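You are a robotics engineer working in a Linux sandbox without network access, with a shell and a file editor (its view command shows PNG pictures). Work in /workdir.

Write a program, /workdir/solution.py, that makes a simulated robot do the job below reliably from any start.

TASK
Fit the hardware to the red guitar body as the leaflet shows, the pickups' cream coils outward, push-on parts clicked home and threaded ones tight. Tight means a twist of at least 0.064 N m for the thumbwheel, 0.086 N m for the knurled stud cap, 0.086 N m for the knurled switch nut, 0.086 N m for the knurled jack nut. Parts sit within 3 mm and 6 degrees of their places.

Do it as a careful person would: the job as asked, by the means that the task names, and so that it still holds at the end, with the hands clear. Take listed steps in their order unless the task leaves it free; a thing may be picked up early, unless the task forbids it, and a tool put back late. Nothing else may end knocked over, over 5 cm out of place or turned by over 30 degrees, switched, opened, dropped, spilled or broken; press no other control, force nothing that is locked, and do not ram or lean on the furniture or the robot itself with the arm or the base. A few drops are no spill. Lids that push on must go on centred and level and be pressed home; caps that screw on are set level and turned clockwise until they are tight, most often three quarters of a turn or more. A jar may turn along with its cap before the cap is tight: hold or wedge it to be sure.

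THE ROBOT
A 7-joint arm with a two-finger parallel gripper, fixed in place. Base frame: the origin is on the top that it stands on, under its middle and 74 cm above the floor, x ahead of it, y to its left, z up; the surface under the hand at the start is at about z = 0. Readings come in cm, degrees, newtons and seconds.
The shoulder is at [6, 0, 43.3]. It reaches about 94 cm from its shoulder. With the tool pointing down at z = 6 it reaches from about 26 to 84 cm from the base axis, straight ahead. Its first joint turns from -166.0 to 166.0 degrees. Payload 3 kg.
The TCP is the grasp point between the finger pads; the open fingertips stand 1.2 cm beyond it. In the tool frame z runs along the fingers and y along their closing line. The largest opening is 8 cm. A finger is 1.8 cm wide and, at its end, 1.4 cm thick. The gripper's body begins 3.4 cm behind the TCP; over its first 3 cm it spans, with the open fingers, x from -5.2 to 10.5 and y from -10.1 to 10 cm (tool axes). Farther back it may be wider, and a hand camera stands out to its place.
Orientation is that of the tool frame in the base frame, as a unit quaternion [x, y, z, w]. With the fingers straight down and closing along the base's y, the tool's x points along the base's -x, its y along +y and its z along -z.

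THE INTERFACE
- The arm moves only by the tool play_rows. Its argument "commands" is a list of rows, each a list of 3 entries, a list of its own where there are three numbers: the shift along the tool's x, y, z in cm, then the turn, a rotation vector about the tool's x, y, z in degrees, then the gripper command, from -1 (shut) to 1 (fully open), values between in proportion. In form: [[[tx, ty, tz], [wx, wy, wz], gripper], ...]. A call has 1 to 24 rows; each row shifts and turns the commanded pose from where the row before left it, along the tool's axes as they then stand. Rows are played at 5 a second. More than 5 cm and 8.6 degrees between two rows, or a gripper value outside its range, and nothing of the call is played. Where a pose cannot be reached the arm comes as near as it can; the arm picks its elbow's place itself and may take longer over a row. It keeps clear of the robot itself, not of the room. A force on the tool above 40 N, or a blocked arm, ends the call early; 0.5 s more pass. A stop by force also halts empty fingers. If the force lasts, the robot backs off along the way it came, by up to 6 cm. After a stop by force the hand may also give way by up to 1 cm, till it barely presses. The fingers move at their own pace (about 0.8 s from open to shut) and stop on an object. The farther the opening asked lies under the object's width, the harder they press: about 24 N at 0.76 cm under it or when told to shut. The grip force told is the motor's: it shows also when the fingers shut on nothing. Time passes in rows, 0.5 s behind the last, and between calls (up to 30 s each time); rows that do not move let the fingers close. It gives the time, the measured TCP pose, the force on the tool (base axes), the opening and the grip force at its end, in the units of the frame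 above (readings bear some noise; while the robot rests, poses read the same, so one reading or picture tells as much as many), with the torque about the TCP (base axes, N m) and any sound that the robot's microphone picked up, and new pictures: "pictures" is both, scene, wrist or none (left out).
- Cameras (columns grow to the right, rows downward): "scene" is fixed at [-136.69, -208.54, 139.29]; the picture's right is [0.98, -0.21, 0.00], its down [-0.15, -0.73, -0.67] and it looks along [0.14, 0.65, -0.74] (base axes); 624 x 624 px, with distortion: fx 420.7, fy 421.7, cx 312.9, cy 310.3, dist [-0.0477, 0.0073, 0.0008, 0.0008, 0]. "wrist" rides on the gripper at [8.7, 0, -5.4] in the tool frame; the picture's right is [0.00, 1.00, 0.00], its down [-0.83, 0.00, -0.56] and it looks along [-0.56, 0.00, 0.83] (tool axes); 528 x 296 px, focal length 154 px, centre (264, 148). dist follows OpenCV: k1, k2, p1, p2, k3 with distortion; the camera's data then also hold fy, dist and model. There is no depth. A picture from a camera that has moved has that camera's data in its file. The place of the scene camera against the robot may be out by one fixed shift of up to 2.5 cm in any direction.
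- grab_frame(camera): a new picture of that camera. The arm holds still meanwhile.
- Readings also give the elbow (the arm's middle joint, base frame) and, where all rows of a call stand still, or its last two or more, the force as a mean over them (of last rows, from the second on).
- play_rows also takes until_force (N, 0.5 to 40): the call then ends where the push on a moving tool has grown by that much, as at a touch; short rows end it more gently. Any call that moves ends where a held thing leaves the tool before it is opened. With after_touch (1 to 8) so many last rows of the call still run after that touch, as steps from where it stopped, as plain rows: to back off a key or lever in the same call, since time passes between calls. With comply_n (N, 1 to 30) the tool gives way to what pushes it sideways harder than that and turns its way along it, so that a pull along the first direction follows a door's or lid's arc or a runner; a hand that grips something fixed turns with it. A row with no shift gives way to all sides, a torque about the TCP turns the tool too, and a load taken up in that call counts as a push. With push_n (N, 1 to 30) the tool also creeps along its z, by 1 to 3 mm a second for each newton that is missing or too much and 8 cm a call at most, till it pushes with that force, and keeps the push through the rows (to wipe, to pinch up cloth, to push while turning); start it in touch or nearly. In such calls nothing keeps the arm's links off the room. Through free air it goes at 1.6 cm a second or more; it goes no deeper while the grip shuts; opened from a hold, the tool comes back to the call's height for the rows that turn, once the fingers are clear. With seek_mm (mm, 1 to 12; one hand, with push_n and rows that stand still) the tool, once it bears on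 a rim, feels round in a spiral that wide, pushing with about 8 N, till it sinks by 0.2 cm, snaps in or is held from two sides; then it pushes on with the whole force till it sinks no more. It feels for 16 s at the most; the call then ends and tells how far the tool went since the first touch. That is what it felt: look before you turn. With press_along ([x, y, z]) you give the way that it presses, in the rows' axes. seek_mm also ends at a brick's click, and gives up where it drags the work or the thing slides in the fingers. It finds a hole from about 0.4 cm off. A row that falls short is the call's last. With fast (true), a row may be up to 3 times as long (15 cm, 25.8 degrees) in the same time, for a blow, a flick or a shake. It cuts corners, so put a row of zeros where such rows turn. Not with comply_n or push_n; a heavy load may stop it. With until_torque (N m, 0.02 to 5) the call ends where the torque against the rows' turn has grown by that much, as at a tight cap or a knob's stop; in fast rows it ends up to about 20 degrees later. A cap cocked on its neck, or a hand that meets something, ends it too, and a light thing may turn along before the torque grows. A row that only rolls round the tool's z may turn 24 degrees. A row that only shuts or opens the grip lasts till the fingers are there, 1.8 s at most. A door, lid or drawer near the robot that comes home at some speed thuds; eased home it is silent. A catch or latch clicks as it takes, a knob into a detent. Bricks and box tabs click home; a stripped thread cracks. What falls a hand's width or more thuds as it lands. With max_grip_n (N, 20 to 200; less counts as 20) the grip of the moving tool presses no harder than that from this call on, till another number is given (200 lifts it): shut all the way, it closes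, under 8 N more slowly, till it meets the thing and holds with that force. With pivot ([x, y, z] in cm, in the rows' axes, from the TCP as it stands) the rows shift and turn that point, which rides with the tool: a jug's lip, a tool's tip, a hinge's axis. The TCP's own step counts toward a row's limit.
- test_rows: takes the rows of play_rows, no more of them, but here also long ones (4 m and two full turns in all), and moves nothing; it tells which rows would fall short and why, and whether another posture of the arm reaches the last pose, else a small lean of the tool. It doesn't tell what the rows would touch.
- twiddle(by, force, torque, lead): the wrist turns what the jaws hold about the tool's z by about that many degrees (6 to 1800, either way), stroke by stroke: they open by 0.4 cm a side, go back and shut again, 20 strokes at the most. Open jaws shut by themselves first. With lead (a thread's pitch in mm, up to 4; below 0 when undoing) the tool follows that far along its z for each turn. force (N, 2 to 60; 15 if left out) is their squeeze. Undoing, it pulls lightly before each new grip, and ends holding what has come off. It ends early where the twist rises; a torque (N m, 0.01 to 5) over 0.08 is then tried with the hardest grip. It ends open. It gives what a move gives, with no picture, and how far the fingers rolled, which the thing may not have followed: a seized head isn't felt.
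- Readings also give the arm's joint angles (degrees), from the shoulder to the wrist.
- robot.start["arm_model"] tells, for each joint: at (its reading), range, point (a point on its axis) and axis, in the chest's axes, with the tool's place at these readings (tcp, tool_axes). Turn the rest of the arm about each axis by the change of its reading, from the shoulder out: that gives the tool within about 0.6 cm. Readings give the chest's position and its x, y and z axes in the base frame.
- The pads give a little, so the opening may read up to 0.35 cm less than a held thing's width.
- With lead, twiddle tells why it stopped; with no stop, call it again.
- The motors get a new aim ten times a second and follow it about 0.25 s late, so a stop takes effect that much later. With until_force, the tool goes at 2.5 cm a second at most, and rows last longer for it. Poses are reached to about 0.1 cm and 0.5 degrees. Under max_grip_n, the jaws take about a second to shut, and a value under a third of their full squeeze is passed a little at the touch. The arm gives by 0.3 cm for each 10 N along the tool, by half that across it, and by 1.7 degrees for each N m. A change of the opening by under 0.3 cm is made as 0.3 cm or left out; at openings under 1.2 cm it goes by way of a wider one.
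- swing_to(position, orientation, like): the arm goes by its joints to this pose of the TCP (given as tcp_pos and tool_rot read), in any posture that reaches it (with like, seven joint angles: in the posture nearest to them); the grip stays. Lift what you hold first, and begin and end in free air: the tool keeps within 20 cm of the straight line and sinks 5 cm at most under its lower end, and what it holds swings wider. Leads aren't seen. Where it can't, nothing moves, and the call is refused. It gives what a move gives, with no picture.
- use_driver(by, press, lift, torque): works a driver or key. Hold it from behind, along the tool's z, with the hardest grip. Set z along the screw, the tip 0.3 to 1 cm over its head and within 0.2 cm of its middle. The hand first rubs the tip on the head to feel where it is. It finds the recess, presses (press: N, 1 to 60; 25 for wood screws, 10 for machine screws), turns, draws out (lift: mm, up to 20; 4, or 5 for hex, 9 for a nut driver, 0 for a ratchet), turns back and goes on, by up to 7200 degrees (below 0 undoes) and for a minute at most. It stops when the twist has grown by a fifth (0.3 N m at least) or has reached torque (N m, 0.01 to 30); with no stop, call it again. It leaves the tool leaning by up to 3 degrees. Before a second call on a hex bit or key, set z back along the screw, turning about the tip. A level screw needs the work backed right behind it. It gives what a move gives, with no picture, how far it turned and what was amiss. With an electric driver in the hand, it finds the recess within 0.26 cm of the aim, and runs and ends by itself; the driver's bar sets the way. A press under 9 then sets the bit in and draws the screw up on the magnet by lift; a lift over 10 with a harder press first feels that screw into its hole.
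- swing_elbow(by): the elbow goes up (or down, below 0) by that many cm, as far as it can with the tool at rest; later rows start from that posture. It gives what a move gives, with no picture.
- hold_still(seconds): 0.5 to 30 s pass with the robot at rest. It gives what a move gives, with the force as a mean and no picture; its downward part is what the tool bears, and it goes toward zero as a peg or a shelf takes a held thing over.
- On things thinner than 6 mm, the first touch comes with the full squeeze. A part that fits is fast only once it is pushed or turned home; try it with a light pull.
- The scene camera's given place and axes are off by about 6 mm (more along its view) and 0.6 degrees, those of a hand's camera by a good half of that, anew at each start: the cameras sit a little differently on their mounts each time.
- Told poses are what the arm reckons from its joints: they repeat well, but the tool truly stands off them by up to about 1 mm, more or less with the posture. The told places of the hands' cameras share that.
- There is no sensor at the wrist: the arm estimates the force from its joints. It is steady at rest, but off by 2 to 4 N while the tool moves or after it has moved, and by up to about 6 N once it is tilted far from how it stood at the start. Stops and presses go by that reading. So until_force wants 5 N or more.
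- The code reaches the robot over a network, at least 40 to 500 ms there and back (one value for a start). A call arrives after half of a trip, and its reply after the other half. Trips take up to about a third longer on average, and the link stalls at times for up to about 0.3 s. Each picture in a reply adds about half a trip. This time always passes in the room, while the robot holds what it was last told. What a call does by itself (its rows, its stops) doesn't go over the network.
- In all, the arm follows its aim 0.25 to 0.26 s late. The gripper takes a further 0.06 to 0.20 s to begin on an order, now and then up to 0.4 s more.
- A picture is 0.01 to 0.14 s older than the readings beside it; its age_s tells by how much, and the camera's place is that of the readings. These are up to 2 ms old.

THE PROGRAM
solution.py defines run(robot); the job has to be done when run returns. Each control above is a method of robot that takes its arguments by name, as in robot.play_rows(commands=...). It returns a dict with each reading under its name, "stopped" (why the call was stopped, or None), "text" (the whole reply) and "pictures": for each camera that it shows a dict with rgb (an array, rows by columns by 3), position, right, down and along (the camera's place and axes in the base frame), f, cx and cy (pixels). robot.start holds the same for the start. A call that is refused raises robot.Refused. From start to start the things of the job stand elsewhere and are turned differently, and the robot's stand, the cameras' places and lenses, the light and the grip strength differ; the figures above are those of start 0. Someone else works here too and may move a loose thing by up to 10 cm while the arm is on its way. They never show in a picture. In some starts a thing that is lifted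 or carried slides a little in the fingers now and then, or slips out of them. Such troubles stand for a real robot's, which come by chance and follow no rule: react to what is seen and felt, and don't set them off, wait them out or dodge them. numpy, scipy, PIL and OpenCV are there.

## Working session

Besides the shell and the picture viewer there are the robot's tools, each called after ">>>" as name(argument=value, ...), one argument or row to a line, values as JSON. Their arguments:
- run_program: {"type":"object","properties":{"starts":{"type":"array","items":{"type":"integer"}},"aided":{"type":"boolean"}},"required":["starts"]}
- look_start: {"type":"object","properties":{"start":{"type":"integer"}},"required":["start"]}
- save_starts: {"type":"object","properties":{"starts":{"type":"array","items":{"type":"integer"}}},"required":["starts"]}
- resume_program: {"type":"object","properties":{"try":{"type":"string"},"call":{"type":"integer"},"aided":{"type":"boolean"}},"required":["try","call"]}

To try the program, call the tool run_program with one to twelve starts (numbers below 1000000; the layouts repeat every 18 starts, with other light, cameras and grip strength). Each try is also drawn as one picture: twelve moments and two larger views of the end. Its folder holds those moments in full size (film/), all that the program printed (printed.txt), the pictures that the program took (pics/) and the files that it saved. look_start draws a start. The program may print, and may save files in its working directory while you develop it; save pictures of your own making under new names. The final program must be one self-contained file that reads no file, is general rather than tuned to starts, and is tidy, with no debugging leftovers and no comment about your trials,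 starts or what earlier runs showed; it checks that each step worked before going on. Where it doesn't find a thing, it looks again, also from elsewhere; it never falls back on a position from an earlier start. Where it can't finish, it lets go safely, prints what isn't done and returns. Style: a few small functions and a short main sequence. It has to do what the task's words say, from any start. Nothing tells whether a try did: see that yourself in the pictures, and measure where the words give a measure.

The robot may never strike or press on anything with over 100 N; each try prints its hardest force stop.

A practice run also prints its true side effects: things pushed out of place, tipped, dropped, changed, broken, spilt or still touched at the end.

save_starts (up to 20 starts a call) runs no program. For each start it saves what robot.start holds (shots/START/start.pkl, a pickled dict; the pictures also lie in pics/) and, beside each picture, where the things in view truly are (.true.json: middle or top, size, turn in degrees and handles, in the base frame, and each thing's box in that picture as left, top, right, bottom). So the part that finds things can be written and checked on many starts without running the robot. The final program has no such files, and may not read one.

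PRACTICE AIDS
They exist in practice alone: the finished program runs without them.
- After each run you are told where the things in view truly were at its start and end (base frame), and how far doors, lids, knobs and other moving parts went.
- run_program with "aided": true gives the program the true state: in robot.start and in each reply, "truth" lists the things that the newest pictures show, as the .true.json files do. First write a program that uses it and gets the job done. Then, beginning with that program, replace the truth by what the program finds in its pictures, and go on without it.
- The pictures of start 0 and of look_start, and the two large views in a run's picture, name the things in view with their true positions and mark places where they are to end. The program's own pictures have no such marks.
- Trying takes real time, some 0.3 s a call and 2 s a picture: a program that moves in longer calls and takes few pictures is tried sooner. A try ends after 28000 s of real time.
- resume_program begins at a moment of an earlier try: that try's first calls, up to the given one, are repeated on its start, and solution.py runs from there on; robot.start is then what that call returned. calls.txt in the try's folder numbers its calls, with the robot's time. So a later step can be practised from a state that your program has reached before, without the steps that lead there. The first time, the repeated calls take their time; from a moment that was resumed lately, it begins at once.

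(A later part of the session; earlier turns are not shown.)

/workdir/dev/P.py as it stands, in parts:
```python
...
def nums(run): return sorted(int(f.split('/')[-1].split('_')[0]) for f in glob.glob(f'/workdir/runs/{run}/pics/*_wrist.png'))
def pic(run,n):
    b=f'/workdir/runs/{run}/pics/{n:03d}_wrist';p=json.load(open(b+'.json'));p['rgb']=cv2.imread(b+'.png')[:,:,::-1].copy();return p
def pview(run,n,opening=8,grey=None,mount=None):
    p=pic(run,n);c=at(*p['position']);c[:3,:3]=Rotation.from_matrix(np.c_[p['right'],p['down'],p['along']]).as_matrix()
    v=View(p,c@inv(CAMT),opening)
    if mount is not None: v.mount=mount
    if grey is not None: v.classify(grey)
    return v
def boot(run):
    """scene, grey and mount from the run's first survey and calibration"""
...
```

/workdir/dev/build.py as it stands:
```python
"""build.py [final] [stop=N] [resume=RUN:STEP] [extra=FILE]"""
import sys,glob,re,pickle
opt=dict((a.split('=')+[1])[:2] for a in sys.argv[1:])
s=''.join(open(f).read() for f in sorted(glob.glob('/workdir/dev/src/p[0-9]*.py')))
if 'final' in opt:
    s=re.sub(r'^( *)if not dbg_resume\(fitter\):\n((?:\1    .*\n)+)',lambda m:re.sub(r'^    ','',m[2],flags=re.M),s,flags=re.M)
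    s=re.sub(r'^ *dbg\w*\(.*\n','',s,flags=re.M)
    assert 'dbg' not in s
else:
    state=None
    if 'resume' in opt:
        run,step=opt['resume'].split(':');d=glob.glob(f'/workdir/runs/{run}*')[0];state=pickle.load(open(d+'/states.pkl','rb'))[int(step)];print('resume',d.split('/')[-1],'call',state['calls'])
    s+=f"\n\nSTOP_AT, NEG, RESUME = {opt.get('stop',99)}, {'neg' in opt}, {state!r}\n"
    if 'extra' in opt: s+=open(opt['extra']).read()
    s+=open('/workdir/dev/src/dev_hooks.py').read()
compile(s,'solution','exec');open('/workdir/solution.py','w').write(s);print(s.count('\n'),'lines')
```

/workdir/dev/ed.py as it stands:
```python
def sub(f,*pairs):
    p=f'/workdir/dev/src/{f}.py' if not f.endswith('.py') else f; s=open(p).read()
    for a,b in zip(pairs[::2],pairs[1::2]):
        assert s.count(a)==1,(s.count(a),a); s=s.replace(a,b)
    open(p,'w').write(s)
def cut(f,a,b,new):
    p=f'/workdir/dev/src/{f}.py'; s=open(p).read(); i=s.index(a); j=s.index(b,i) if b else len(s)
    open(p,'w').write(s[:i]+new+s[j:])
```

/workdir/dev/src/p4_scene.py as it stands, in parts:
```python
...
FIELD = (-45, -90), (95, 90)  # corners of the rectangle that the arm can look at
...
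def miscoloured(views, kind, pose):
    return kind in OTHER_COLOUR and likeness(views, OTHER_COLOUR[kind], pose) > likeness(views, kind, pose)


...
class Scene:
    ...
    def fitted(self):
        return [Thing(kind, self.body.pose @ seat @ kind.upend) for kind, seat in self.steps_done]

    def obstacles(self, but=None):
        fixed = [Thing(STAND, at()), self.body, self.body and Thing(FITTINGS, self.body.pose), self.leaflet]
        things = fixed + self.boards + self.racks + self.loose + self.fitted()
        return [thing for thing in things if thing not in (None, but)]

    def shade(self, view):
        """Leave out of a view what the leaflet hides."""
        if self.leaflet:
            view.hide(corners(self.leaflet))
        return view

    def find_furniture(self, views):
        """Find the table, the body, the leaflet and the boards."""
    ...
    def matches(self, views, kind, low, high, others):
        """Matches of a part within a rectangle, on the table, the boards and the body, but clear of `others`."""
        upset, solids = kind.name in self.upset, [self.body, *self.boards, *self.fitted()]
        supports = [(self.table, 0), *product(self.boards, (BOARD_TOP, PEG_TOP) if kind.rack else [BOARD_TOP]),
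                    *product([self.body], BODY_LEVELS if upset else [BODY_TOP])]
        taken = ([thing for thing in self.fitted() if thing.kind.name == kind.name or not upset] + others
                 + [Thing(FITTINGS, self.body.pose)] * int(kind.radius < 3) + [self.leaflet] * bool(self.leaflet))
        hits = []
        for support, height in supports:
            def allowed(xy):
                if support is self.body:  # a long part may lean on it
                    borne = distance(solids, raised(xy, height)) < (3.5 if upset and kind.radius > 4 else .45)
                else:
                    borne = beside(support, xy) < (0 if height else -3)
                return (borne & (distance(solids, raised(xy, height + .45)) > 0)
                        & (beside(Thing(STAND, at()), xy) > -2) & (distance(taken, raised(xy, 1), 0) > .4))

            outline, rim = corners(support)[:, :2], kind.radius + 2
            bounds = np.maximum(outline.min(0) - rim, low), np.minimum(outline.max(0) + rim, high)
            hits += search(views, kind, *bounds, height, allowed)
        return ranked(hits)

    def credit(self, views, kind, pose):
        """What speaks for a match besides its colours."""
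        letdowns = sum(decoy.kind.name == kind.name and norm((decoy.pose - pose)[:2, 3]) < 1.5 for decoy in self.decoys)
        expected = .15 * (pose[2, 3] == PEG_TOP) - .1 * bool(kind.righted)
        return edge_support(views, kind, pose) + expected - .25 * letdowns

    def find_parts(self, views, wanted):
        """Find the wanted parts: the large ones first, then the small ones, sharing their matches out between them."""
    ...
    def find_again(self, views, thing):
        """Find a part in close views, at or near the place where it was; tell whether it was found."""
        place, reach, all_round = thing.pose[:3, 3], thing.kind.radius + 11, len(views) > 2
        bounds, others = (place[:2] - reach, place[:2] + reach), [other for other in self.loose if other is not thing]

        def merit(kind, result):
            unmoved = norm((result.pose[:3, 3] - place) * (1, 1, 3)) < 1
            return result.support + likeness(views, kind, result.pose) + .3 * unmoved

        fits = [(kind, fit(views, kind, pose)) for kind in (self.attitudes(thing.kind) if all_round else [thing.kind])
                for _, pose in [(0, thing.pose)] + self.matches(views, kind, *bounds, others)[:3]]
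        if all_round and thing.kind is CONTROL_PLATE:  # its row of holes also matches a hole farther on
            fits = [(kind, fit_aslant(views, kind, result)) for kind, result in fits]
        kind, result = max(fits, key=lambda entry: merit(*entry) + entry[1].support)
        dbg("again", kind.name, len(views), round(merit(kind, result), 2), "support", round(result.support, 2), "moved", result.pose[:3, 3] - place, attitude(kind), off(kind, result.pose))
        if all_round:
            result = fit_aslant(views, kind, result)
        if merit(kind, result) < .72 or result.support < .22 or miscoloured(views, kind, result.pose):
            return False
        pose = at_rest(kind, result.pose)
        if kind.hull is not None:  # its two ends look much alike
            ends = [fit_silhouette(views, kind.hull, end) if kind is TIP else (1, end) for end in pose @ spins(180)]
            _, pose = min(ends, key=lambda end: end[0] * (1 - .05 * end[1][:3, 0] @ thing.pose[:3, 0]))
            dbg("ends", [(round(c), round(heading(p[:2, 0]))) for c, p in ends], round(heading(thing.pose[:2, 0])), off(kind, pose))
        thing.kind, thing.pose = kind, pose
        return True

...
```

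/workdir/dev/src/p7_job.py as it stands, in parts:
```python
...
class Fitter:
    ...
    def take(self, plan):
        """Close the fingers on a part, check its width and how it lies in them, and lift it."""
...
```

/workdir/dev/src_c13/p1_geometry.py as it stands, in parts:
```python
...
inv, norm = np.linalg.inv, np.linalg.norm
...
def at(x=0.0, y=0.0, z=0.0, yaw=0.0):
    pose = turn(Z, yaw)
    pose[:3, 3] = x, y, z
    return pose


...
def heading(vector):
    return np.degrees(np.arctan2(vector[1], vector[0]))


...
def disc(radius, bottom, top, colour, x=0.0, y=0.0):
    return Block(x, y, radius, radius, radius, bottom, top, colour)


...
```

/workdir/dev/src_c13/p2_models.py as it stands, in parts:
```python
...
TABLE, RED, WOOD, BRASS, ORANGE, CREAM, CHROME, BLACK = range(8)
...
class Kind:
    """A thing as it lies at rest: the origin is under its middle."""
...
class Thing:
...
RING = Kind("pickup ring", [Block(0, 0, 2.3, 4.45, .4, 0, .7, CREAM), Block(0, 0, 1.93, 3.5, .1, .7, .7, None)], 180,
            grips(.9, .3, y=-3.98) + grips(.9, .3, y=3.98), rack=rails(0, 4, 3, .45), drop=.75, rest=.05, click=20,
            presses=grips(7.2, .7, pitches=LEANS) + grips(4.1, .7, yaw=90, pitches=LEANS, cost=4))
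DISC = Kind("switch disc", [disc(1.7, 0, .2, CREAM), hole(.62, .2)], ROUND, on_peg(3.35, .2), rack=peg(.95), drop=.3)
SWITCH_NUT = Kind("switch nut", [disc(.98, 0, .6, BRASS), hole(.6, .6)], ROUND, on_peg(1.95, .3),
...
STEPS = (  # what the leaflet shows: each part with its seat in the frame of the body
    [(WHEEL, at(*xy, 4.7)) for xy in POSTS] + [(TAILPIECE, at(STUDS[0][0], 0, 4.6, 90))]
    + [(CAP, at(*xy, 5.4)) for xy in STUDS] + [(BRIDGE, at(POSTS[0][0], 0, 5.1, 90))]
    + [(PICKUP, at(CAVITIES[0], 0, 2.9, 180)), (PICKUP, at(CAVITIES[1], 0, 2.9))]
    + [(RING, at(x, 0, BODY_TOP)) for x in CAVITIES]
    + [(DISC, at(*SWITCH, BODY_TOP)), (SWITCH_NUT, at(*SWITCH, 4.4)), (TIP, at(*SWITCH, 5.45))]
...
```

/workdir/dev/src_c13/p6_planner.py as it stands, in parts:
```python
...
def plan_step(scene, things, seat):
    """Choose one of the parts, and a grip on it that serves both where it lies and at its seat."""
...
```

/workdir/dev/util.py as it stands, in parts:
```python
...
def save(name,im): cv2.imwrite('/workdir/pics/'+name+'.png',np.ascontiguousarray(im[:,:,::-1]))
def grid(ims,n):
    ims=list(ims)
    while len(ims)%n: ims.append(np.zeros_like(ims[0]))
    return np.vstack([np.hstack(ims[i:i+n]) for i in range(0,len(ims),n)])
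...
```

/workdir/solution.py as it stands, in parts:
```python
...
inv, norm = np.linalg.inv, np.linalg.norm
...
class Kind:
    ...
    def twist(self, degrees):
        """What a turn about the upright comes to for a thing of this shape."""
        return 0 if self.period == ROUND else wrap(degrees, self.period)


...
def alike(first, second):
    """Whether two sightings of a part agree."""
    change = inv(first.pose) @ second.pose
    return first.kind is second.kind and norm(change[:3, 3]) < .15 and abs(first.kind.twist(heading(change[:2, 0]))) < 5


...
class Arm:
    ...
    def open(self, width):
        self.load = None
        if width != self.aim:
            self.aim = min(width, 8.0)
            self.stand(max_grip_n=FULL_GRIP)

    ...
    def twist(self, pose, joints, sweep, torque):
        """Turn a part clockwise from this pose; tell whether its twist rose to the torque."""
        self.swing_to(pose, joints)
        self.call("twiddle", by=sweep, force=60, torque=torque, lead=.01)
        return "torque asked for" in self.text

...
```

```bash
cd /workdir/runs; for d in 053*; do echo $d $(stat -c %y $d/solution.py | cut -c12-19) $(stat -c %y $d/pics/000_wrist.png | cut -c12-19) $(stat -c %y $d/printed.txt | cut -c12-19) $(ls $d/pics | wc -l); done; cmp 053_start99/solution.py ../solution.py && echo same; cd ../dev; cp ../solution.py sol_053.py; cp -r src src_053; cat > t65.py <<'EOF'
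from P import *
import sys
run=sys.argv[1];a,b=map(int,sys.argv[2:4])
print(' '.join(f"{n}:{round(pview(run,n).tool[2,3])}" for n in nums(run) if a<=n<=b))
EOF
python t65.py 053_start101 450 1000; python t65.py 053_start104 440 640; python t65.py 053_start104 2250 2620
```

```text
053_start100 01:18:54 00:00:00 02:17:52 266
053_start101 01:19:53 00:00:00 02:10:35 622
053_start102 01:19:44 00:00:00 02:17:36 274
053_start103 01:18:41 00:00:00 02:15:42 262
053_start104 01:17:12 00:00:00 03:11:00 1270
053_start107 01:17:08 00:00:00 02:19:00 282
053_start108 01:16:59 00:00:00 02:15:34 308
053_start109 01:18:53 00:00:00 02:21:28 262
053_start110 01:17:00 00:00:00 02:16:33 262
053_start99 01:18:54 00:00:00 02:30:25 354
same
450:9 460:13 466:9 469:6 477:3 485:10 495:12 501:9 504:6 510:3 516:10 527:12 533:10 536:6 544:3 553:13 559:21 563:21 566:21 569:21 572:21 575:21 579:31 582:31 585:31 588:31 591:31 594:31 597:17 600:17 603:17 610:17 613:17 617:9 620:9 625:9 628:9 633:9 636:9 642:9 645:9 648:9 653:9 658:10 661:6 672:13 678:21 681:21 685:21 688:21 691:21 694:21 698:31 701:31 704:31 707:31 710:31 713:31 716:17 719:17 722:17 729:17 732:17 737:9 740:9 745:9 748:9 753:9 756:9 761:9 764:9 767:9 772:9 777:10 780:6 793:13 799:21 802:21 805:21 808:21 811:21 814:21 818:31 822:31 825:31 828:31 831:31 834:31 837:17 841:17 844:17 847:23 853:17 856:17 860:9 863:9 868:9 871:9 876:9 880:10 883:6 892:3 899:9 917:13 920:13 926:21 929:21 932:21 935:21 938:21 941:21 946:31 949:31 952:31 955:31 958:31 961:31 964:17 967:17 970:17 976:17 979:17 984:11 987:11 990:11 993:11 997:11
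443:1 450:9 461:13 468:7 474:5 482:5 489:5 496:5 503:12 508:21 511:21 514:21 518:21 521:21 524:21 527:31 530:31 533:31 536:31 540:31 545:31 550:17 553:17 556:17 559:17 564:17 567:17 572:6 578:10 581:10 588:10 591:10 596:9 601:10 607:13 613:10 617:13 626:8 632:5 639:5
2267:12 2272:9 2275:6 2280:3 2287:8 2296:12 2302:8 2305:5 2310:2 2319:13 2325:21 2328:21 2331:21 2334:21 2337:21 2340:21 2343:31 2346:31 2349:31 2352:31 2356:31 2361:31 2366:17 2369:17 2372:17 2375:17 2379:17 2382:17 2386:7 2389:7 2394:7 2397:7 2402:7 2407:7 2410:7 2415:7 2418:7 2424:7 2430:8 2433:5 2441:2 2449:9 2466:13 2471:8 2474:5 2481:2 2490:9 2510:13 2514:8 2517:5 2525:2 2533:13 2539:21 2542:21 2545:21 2548:21 2551:21 2554:21 2557:31 2560:31 2563:31 2566:31 2570:31 2575:31 2581:17 2584:17 2587:17 2592:17 2595:17 2600:12 2604:12 2607:12 2610:12 2615:12 2620:13
```

View /workdir/runs/053_start101/film.png

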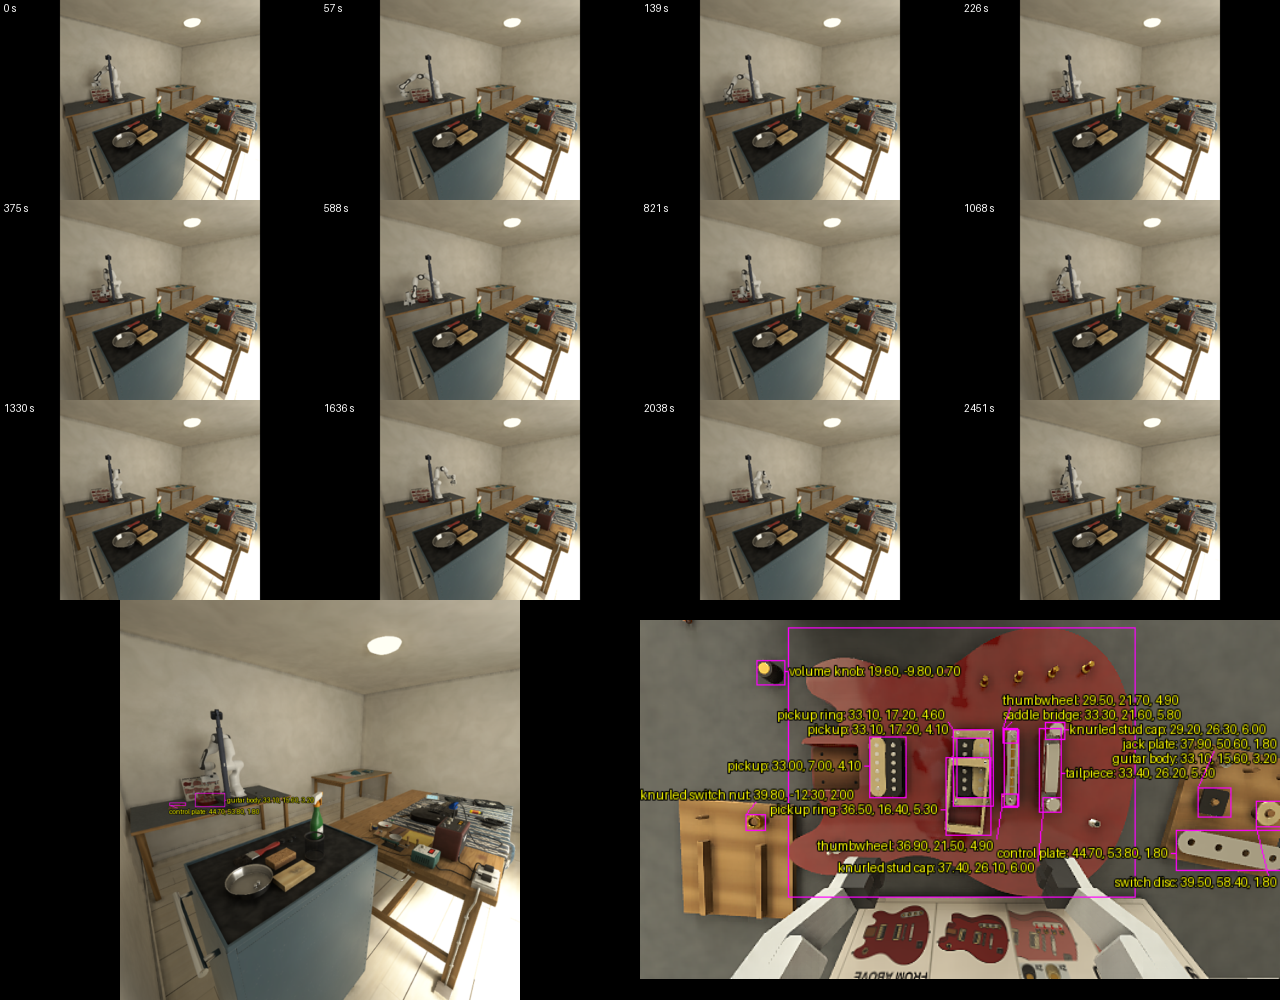

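View /workdir/runs/053_start104/film.png

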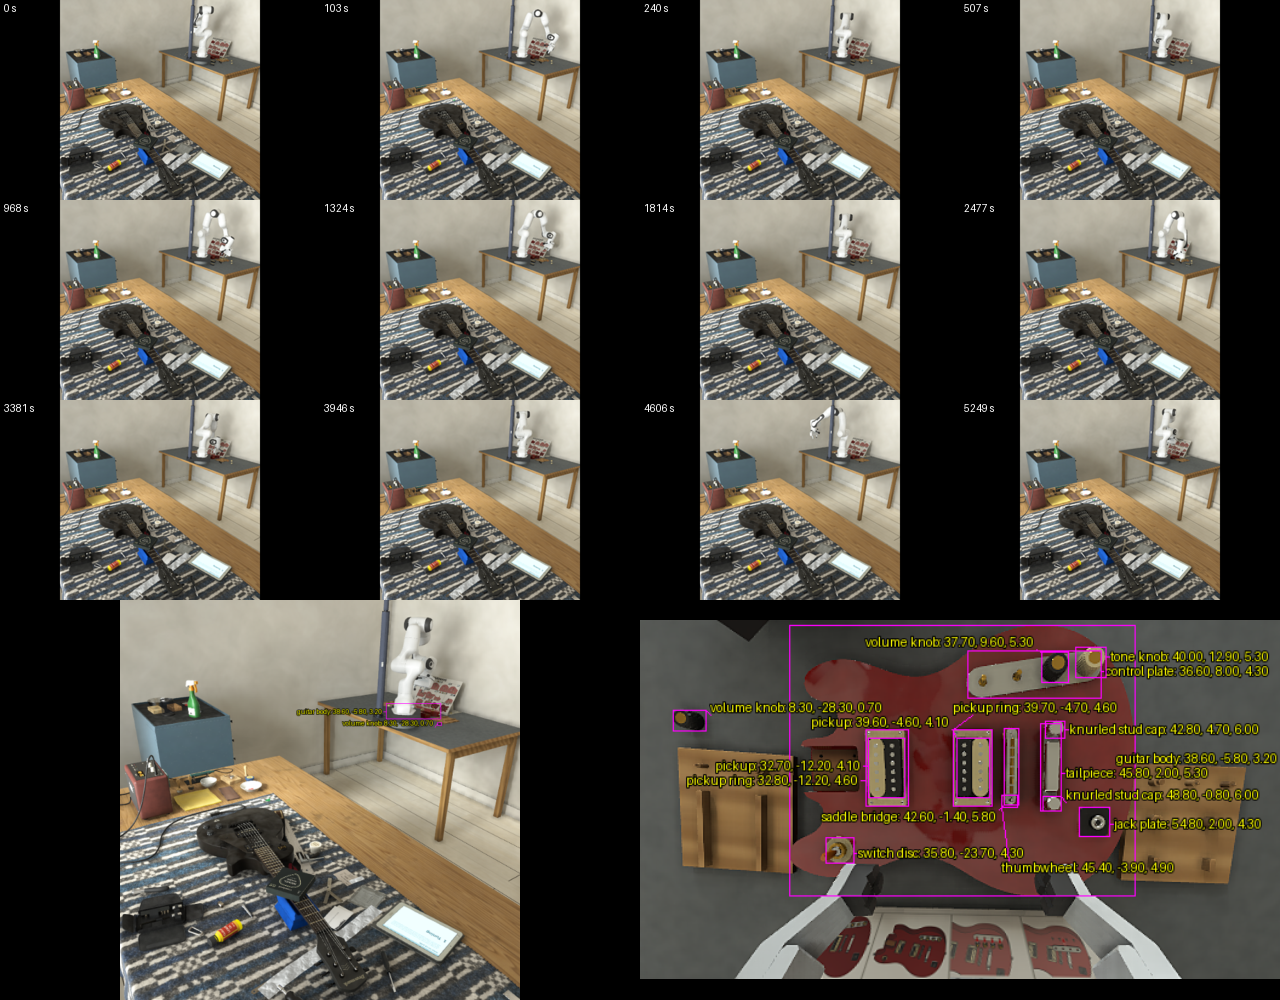

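```bash
cd /workdir/dev; cat > e.py <<'EOF'
from ed import *
sub('p4_scene','''        taken = ([thing for thing in self.fitted() if thing.kind.name == kind.name or not upset] + others
''','''        taken = ((self.twins(kind) if upset else self.fitted()) + others
''','''    def obstacles(self, but=None):
''','''    def twins(self, kind):
        """Where a fitted part could be mistaken for a loose one of its kind. A ring may lie across its twin."""
        return [Thing(RING_MIDDLE if kind is RING else thing.kind, thing.pose)
                for thing in self.fitted() if thing.kind.name == kind.name]

    def obstacles(self, but=None):
''','''        if merit(kind, result) < .72 or result.support < .22 or miscoloured(views, kind, result.pose):
            return False
''','''        if (merit(kind, result) < .72 or result.support < .22 or miscoloured(views, kind, result.pose)
                or any(norm((twin.pose - result.pose)[:2, 3]) < .6 for twin in self.twins(kind))):
            return False
''')
sub('p2_models','''DISC = Kind("switch disc"''','''RING_MIDDLE = Kind("middle of a ring", [disc(.8, 0, .7, CREAM)])
DISC = Kind("switch disc"''')
EOF
python e.py; cat > t66.py <<'EOF'
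from P import *
import S
run='053_start101';sc,grey,m=boot(run)
sc.steps_done=STEPS[:9];kind,seat=STEPS[9];sc.upset={kind.name}
N=nums(run)
for s in (926,):
    i=N.index(s);W=[pview(run,n,8,grey,m) for n in N[i:i+12]];sc.find_furniture(W)
    W+=[sc.shade(pview(run,n,8,grey,m)) for n in N[i+12:i+17]]
    for score,pose in sc.matches(W,kind,*FIELD,[])[:6]: print('    ',round(score,2),pose[:3,3],round(heading(pose[:2,0])),round(sc.credit(W,kind,pose),2))
    sc.find_parts(W,[kind]);print([t.pose[:3,3] for t in sc.loose],flush=True)
S.dbg=print
t=sc.loose[0];V=[sc.shade(pview(run,n,8,grey,m)) for n in N[i+17:i+22]];print([v.tool[:3,3] for v in V])
print(sc.find_again(V,t),t.pose[:3,3],heading(t.pose[:2,0]),t.pose[:3,2])
p=plan_step(sc,[t],seat);print(p.cost,p.final,p.take.contact[:3,3],p.take.opening,flush=True)
EOF
cat > t67.py <<'EOF'
from P import *
import S
run='053_start104';sc,grey,m=boot(run)
sc.steps_done=STEPS[:6];kind,seat=STEPS[6];S.dbg=print
ims=[]
v=pview(run,474);print(v.tool[:3,3])
t=min((Thing(kind,at(6.1,-18.3,0,144)),Thing(kind,at(-10.9,-16.3,0,-44))),key=lambda t:norm((t.pose-v.tool)[:2,3]));sc.loose=[t]
for n in (468,474,482,489,496):
    v=pview(run,n,5,grey,m);print(n,v.tool[:3,3],sc.find_again([v],t),t.pose[:3,3],round(heading(t.pose[:2,0]),1));ims.append(v.rgb.astype('u1'))
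for n in (2514,2517,2525,2533): ims.append(pic(run,n)['rgb'])
save('a',grid(ims,3))
EOF
(timeout 100 python t66.py > o1.txt 2>&1 & timeout 100 python t67.py > o2.txt 2>&1; wait); cat o1.txt o2.txt
```

```text
     0.49 [36.3  16.52  4.9 ] 84 0.46
     0.28 [36.3  15.32  4.9 ] 84 0.23
     0.22 [44.3  15.72  4.2 ] 84 0.19
     0.2 [34.9  10.32  4.2 ] 168 0.18
     0.2 [34.5  10.32  4.9 ] 174 0.18
     0.2 [44.3  15.72  4.9 ] 84 0.18
[array([36.3 , 16.52,  4.9 ])]
[array([40.91, 16.02, 11.14]), array([40.91, 15.94, 11.12]), array([40.86, 15.89, 11.19]), array([40.83, 15.89, 11.18]), array([40.88, 15.85, 11.11])]
again pickup ring 5 1.02 support 0.26 moved [ 0.12 -0.08  0.  ]  
aslant 0.59 [36.44 16.51  4.98] [ 0.1  -0.12  0.99] 
True [36.44 16.51  4.98] 84.5830551495252 [ 0.1  -0.12  0.99]
8.617789157917365 True [40.53 16.    6.01] 2.0
[  4.39 -20.66   4.55]
again pickup 1 1.63 support 0.81 moved [0.12 0.19 0.  ]  
468 [  3.34 -22.36   7.49] True [  6.22 -18.11   0.  ] 144.2
again pickup 1 1.66 support 0.67 moved [-0.15 -0.13  0.  ]  
474 [  4.39 -20.66   4.55] True [  6.07 -18.24   0.  ] 143.9
again pickup 1 1.32 support 0.68 moved [0.18 0.21 0.  ]  
482 [  4.88 -19.96   4.64] True [  6.25 -18.03   0.  ] 144.1
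again pickup 1 1.63 support 0.65 moved [-0.17 -0.22  0.  ]  
489 [  4.42 -20.63   4.55] True [  6.08 -18.25   0.  ] 144.4
again pickup 1 1.36 support 0.69 moved [0.18 0.2  0.  ]  
496 [  4.81 -19.99   4.61] True [  6.26 -18.05   0.  ] 144.0
```

View /workdir/pics/a.png

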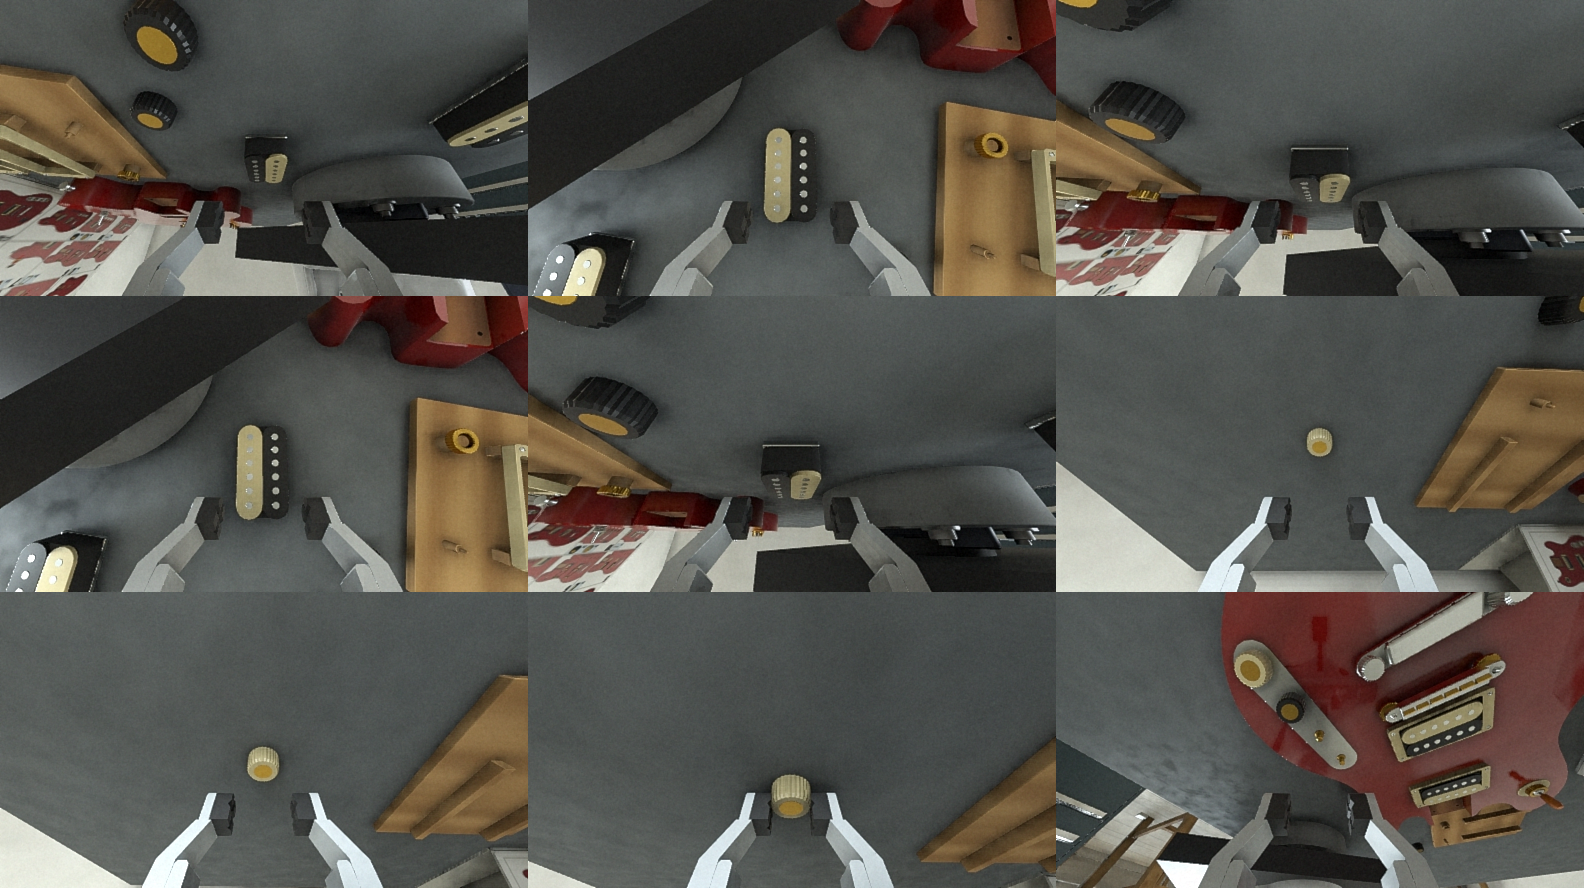

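```bash
cd /workdir/dev; grep -n "alike" -r src/; grep -n "def alike" -A14 src/p4_scene*; grep -n "def approach" -A60 src/p7_job*
```

```text
src/p4_scene.py:35:def alike(first, second):
src/p4_scene.py:211:        if kind.hull is not None:  # its two ends look much alike
src/p7_job.py:165:            if attempt and alike(before, plan.thing):
35:def alike(first, second):
36-    """Whether two sightings of a part agree."""
37-    change = inv(first.pose) @ second.pose
38-    return first.kind is second.kind and norm(change[:3, 3]) < .15 and abs(first.kind.twist(heading(change[:2, 0]))) < 5
39-
40-
41-def is_level(pose):
42-    return pose[2, 2] > np.cos(np.radians(4))
43-
44-
45-def at_rest(kind, pose):
46-    """A measured pose without its small errors of tilt and height. A part that has fallen over counts as level."""
47-    if not (kind.righted or is_level(pose)):
48-        return pose
49-    middle = pose @ at(z=kind.height / 2)
147:    def approach(self, kind, seat):
148-        """Bring the open hand over a part of this kind, making sure by sight of where it lies."""
149-        arm, scene = self.arm, self.scene
150-        for thing in scene.named(kind):
151-            if self.failures or thing.kind.righted or thing.pose[2, 3] > PEG_TOP:
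152-                with suppress(Trouble):
153-                    self.inspect(thing)
154-        if not scene.named(kind):
155-            raise Trouble(f"the {kind.name} is not in sight")
156-        plan = plan_step(scene, scene.named(kind), seat)
157-        for attempt in range(5):
158-            arm.open(plan.take.opening)
159-            if plan.thing.kind.righted:  # only the views from all round show how it lies
160-                break
161-            self.travel(*(plan.take.hover, plan.take.joints) if attempt else vantage(scene, plan.take))
162-            before = copy(plan.thing)
163-            if not scene.find_again([self.look()], plan.thing):
164-                self.inspect(plan.thing)
165-            if attempt and alike(before, plan.thing):
166-                break
167-            plan = plan_step(scene, [plan.thing], seat)
168-            dbg("plan", kind.name, round(plan.cost, 1), plan.final, plan.take.contact[:3, 3], plan.take.contact[:3, 2], round(plan.take.opening, 2))
169-        else:
170-            raise Trouble(f"the {kind.name} cannot be made out")
171-        arm.open(plan.take.opening)
172-        self.travel(plan.take.hover, plan.take.joints)
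173-        return plan
174-
175-    def see_load(self, view, freedom, sags=(0,)):
176-        """Correct by sight how the part lies in the fingers; it may have sunk in them by one of `sags`."""
177-        tool, load = self.arm.pose, self.arm.load
178-        result = best_fit([view.of_hand()], load.kind, [at(z=-sag) @ tool @ load.pose for sag in sags],
179-                          freedom=freedom, frame=at(z=tool[2, 3]) @ flat(tool))
180-        dbg("held", len(sags), (inv(flat(tool)) @ (result.pose - tool @ load.pose))[:3, 3], rotation_vector(inv(tool) @ result.pose @ inv(load.pose)), "support", round(result.support, 2), off(load.kind, result.pose))
181-        if result.support > .35 and result.pose[2, 3] < (tool @ load.pose)[2, 3] + .05:
182-            load.pose = inv(tool) @ result.pose
183-
184-    def take(self, plan):
185-        """Close the fingers on a part, check its width and how it lies in them, and lift it."""
186-        arm, scene = self.arm, self.scene
187-        arm.settle(plan.take.hover)
188-        try:
189-            arm.reach(plan.take.contact)
190-            arm.pinch(plan.grip.width, .14 if plan.final else .5)
191-        except Trouble:
192-            scene.dead_ends.append(plan.take.contact)
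193-            arm.open(plan.take.opening)
194-            arm.move(plan.take.hover, 1)
195-            raise
196-        x, _, z = (inv(arm.pose) @ plan.take.contact)[:3, 3]
197-        arm.load = Thing(plan.thing.kind, at(x, 0, z) @ inv(plan.grip.pose))
198-        scene.loose.remove(plan.thing)
199-        self.empty_views = []
200-        if plan.thing.kind.rack and plan.thing.pose[2, 3] == PEG_TOP:
201-            scene.racks.append(Thing(plan.thing.kind.rack, plan.thing.pose))
202-        self.see_load(view := self.look(), PINCHED)
203-        if arm.load.kind is TIP:
204-            arm.load.pose = inv(arm.pose) @ as_pinched(view, arm.pose @ arm.load.pose)
205-            dbg("mouth", rotation_vector(arm.load.pose @ plan.grip.pose))
206-        arm.move(plan.take.hover, .7)
207-
```

```bash
cd /workdir/dev; cat > e.py <<'EOF'
from ed import *
sub('p4_scene', '''def alike(first, second):
    """Whether two sightings of a part agree."""
    change = inv(first.pose) @ second.pose
    return first.kind is second.kind and norm(change[:3, 3]) < .15 and abs(first.kind.twist(heading(change[:2, 0]))) < 5
''', '''def alike(first, second, tolerance):
    """Whether two sightings of a part agree."""
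    change = inv(first.pose) @ second.pose
    turned = abs(first.kind.twist(heading(change[:2, 0])))
    return first.kind is second.kind and norm(change[:3, 3]) < tolerance and turned < 5
''')
sub('p7_job', '''            if attempt and alike(before, plan.thing):
''', '''            if attempt and alike(before, plan.thing, .05 + .1 * attempt):  # views from two sides never quite agree
''')
EOF
python e.py; python build.py final; awk 'length>120' ../solution.py; python -c "
import ast;ast.parse(open('/workdir/solution.py').read());print('ok')"; diff sol_053.py ../solution.py; python -m pyflakes ../solution.py 2>&1 | head; wc ../solution.py
```

```text
1809 lines
ok
330a331
> RING_MIDDLE = Kind("middle of a ring", [disc(.8, 0, .7, CREAM)])
732c733
< def alike(first, second):
---
> def alike(first, second, tolerance):
735c736,737
<     return first.kind is second.kind and norm(change[:3, 3]) < .15 and abs(first.kind.twist(heading(change[:2, 0]))) < 5
---
>     turned = abs(first.kind.twist(heading(change[:2, 0])))
>     return first.kind is second.kind and norm(change[:3, 3]) < tolerance and turned < 5
808a811,815
>     def twins(self, kind):
>         """Where a fitted part could be mistaken for a loose one of its kind. A ring may lie across its twin."""
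>         return [Thing(RING_MIDDLE if kind is RING else thing.kind, thing.pose)
>                 for thing in self.fitted() if thing.kind.name == kind.name]
> 
847c854
<         taken = ([thing for thing in self.fitted() if thing.kind.name == kind.name or not upset] + others
---
>         taken = ((self.twins(kind) if upset else self.fitted()) + others
896c903,904
<         if merit(kind, result) < .72 or result.support < .22 or miscoloured(views, kind, result.pose):
---
>         if (merit(kind, result) < .72 or result.support < .22 or miscoloured(views, kind, result.pose)
>                 or any(norm((twin.pose - result.pose)[:2, 3]) < .6 for twin in self.twins(kind))):
1554c1562
<             if attempt and alike(before, plan.thing):
---
>             if attempt and alike(before, plan.thing, .05 + .1 * attempt):  # views from two sides never quite agree
python3.13: No module named pyflakes
 1809 11646 93251 ../solution.py
```

```bash
cd /workdir/dev; cp ../solution.py sol_054.py; cp -r src src_054; python -c "
import sys; sys.path.insert(0,'/workdir'); import solution; print(solution.run, solution.alike)"; rm -rf /workdir/__pycache__; ps aux --sort=-%cpu | head -4 | cut -c1-150
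```

```text
<function run at 0x7fdbe6fd47c0> <function alike at 0x7fdbe6fc9620>
USER       PID %CPU %MEM    VSZ   RSS TTY      STAT START   TIME COMMAND
root         1  0.8  0.3  67152 15228 ?        S<Ll Dec26  11:00 /process_api --firecracker-init --addr 0.0.0.0:2024 --max-ws-buffer-size 32768 --bloc
root     13698  0.5  0.0      0     0 ?        I    Dec26   2:16 [kdamond.0]
```

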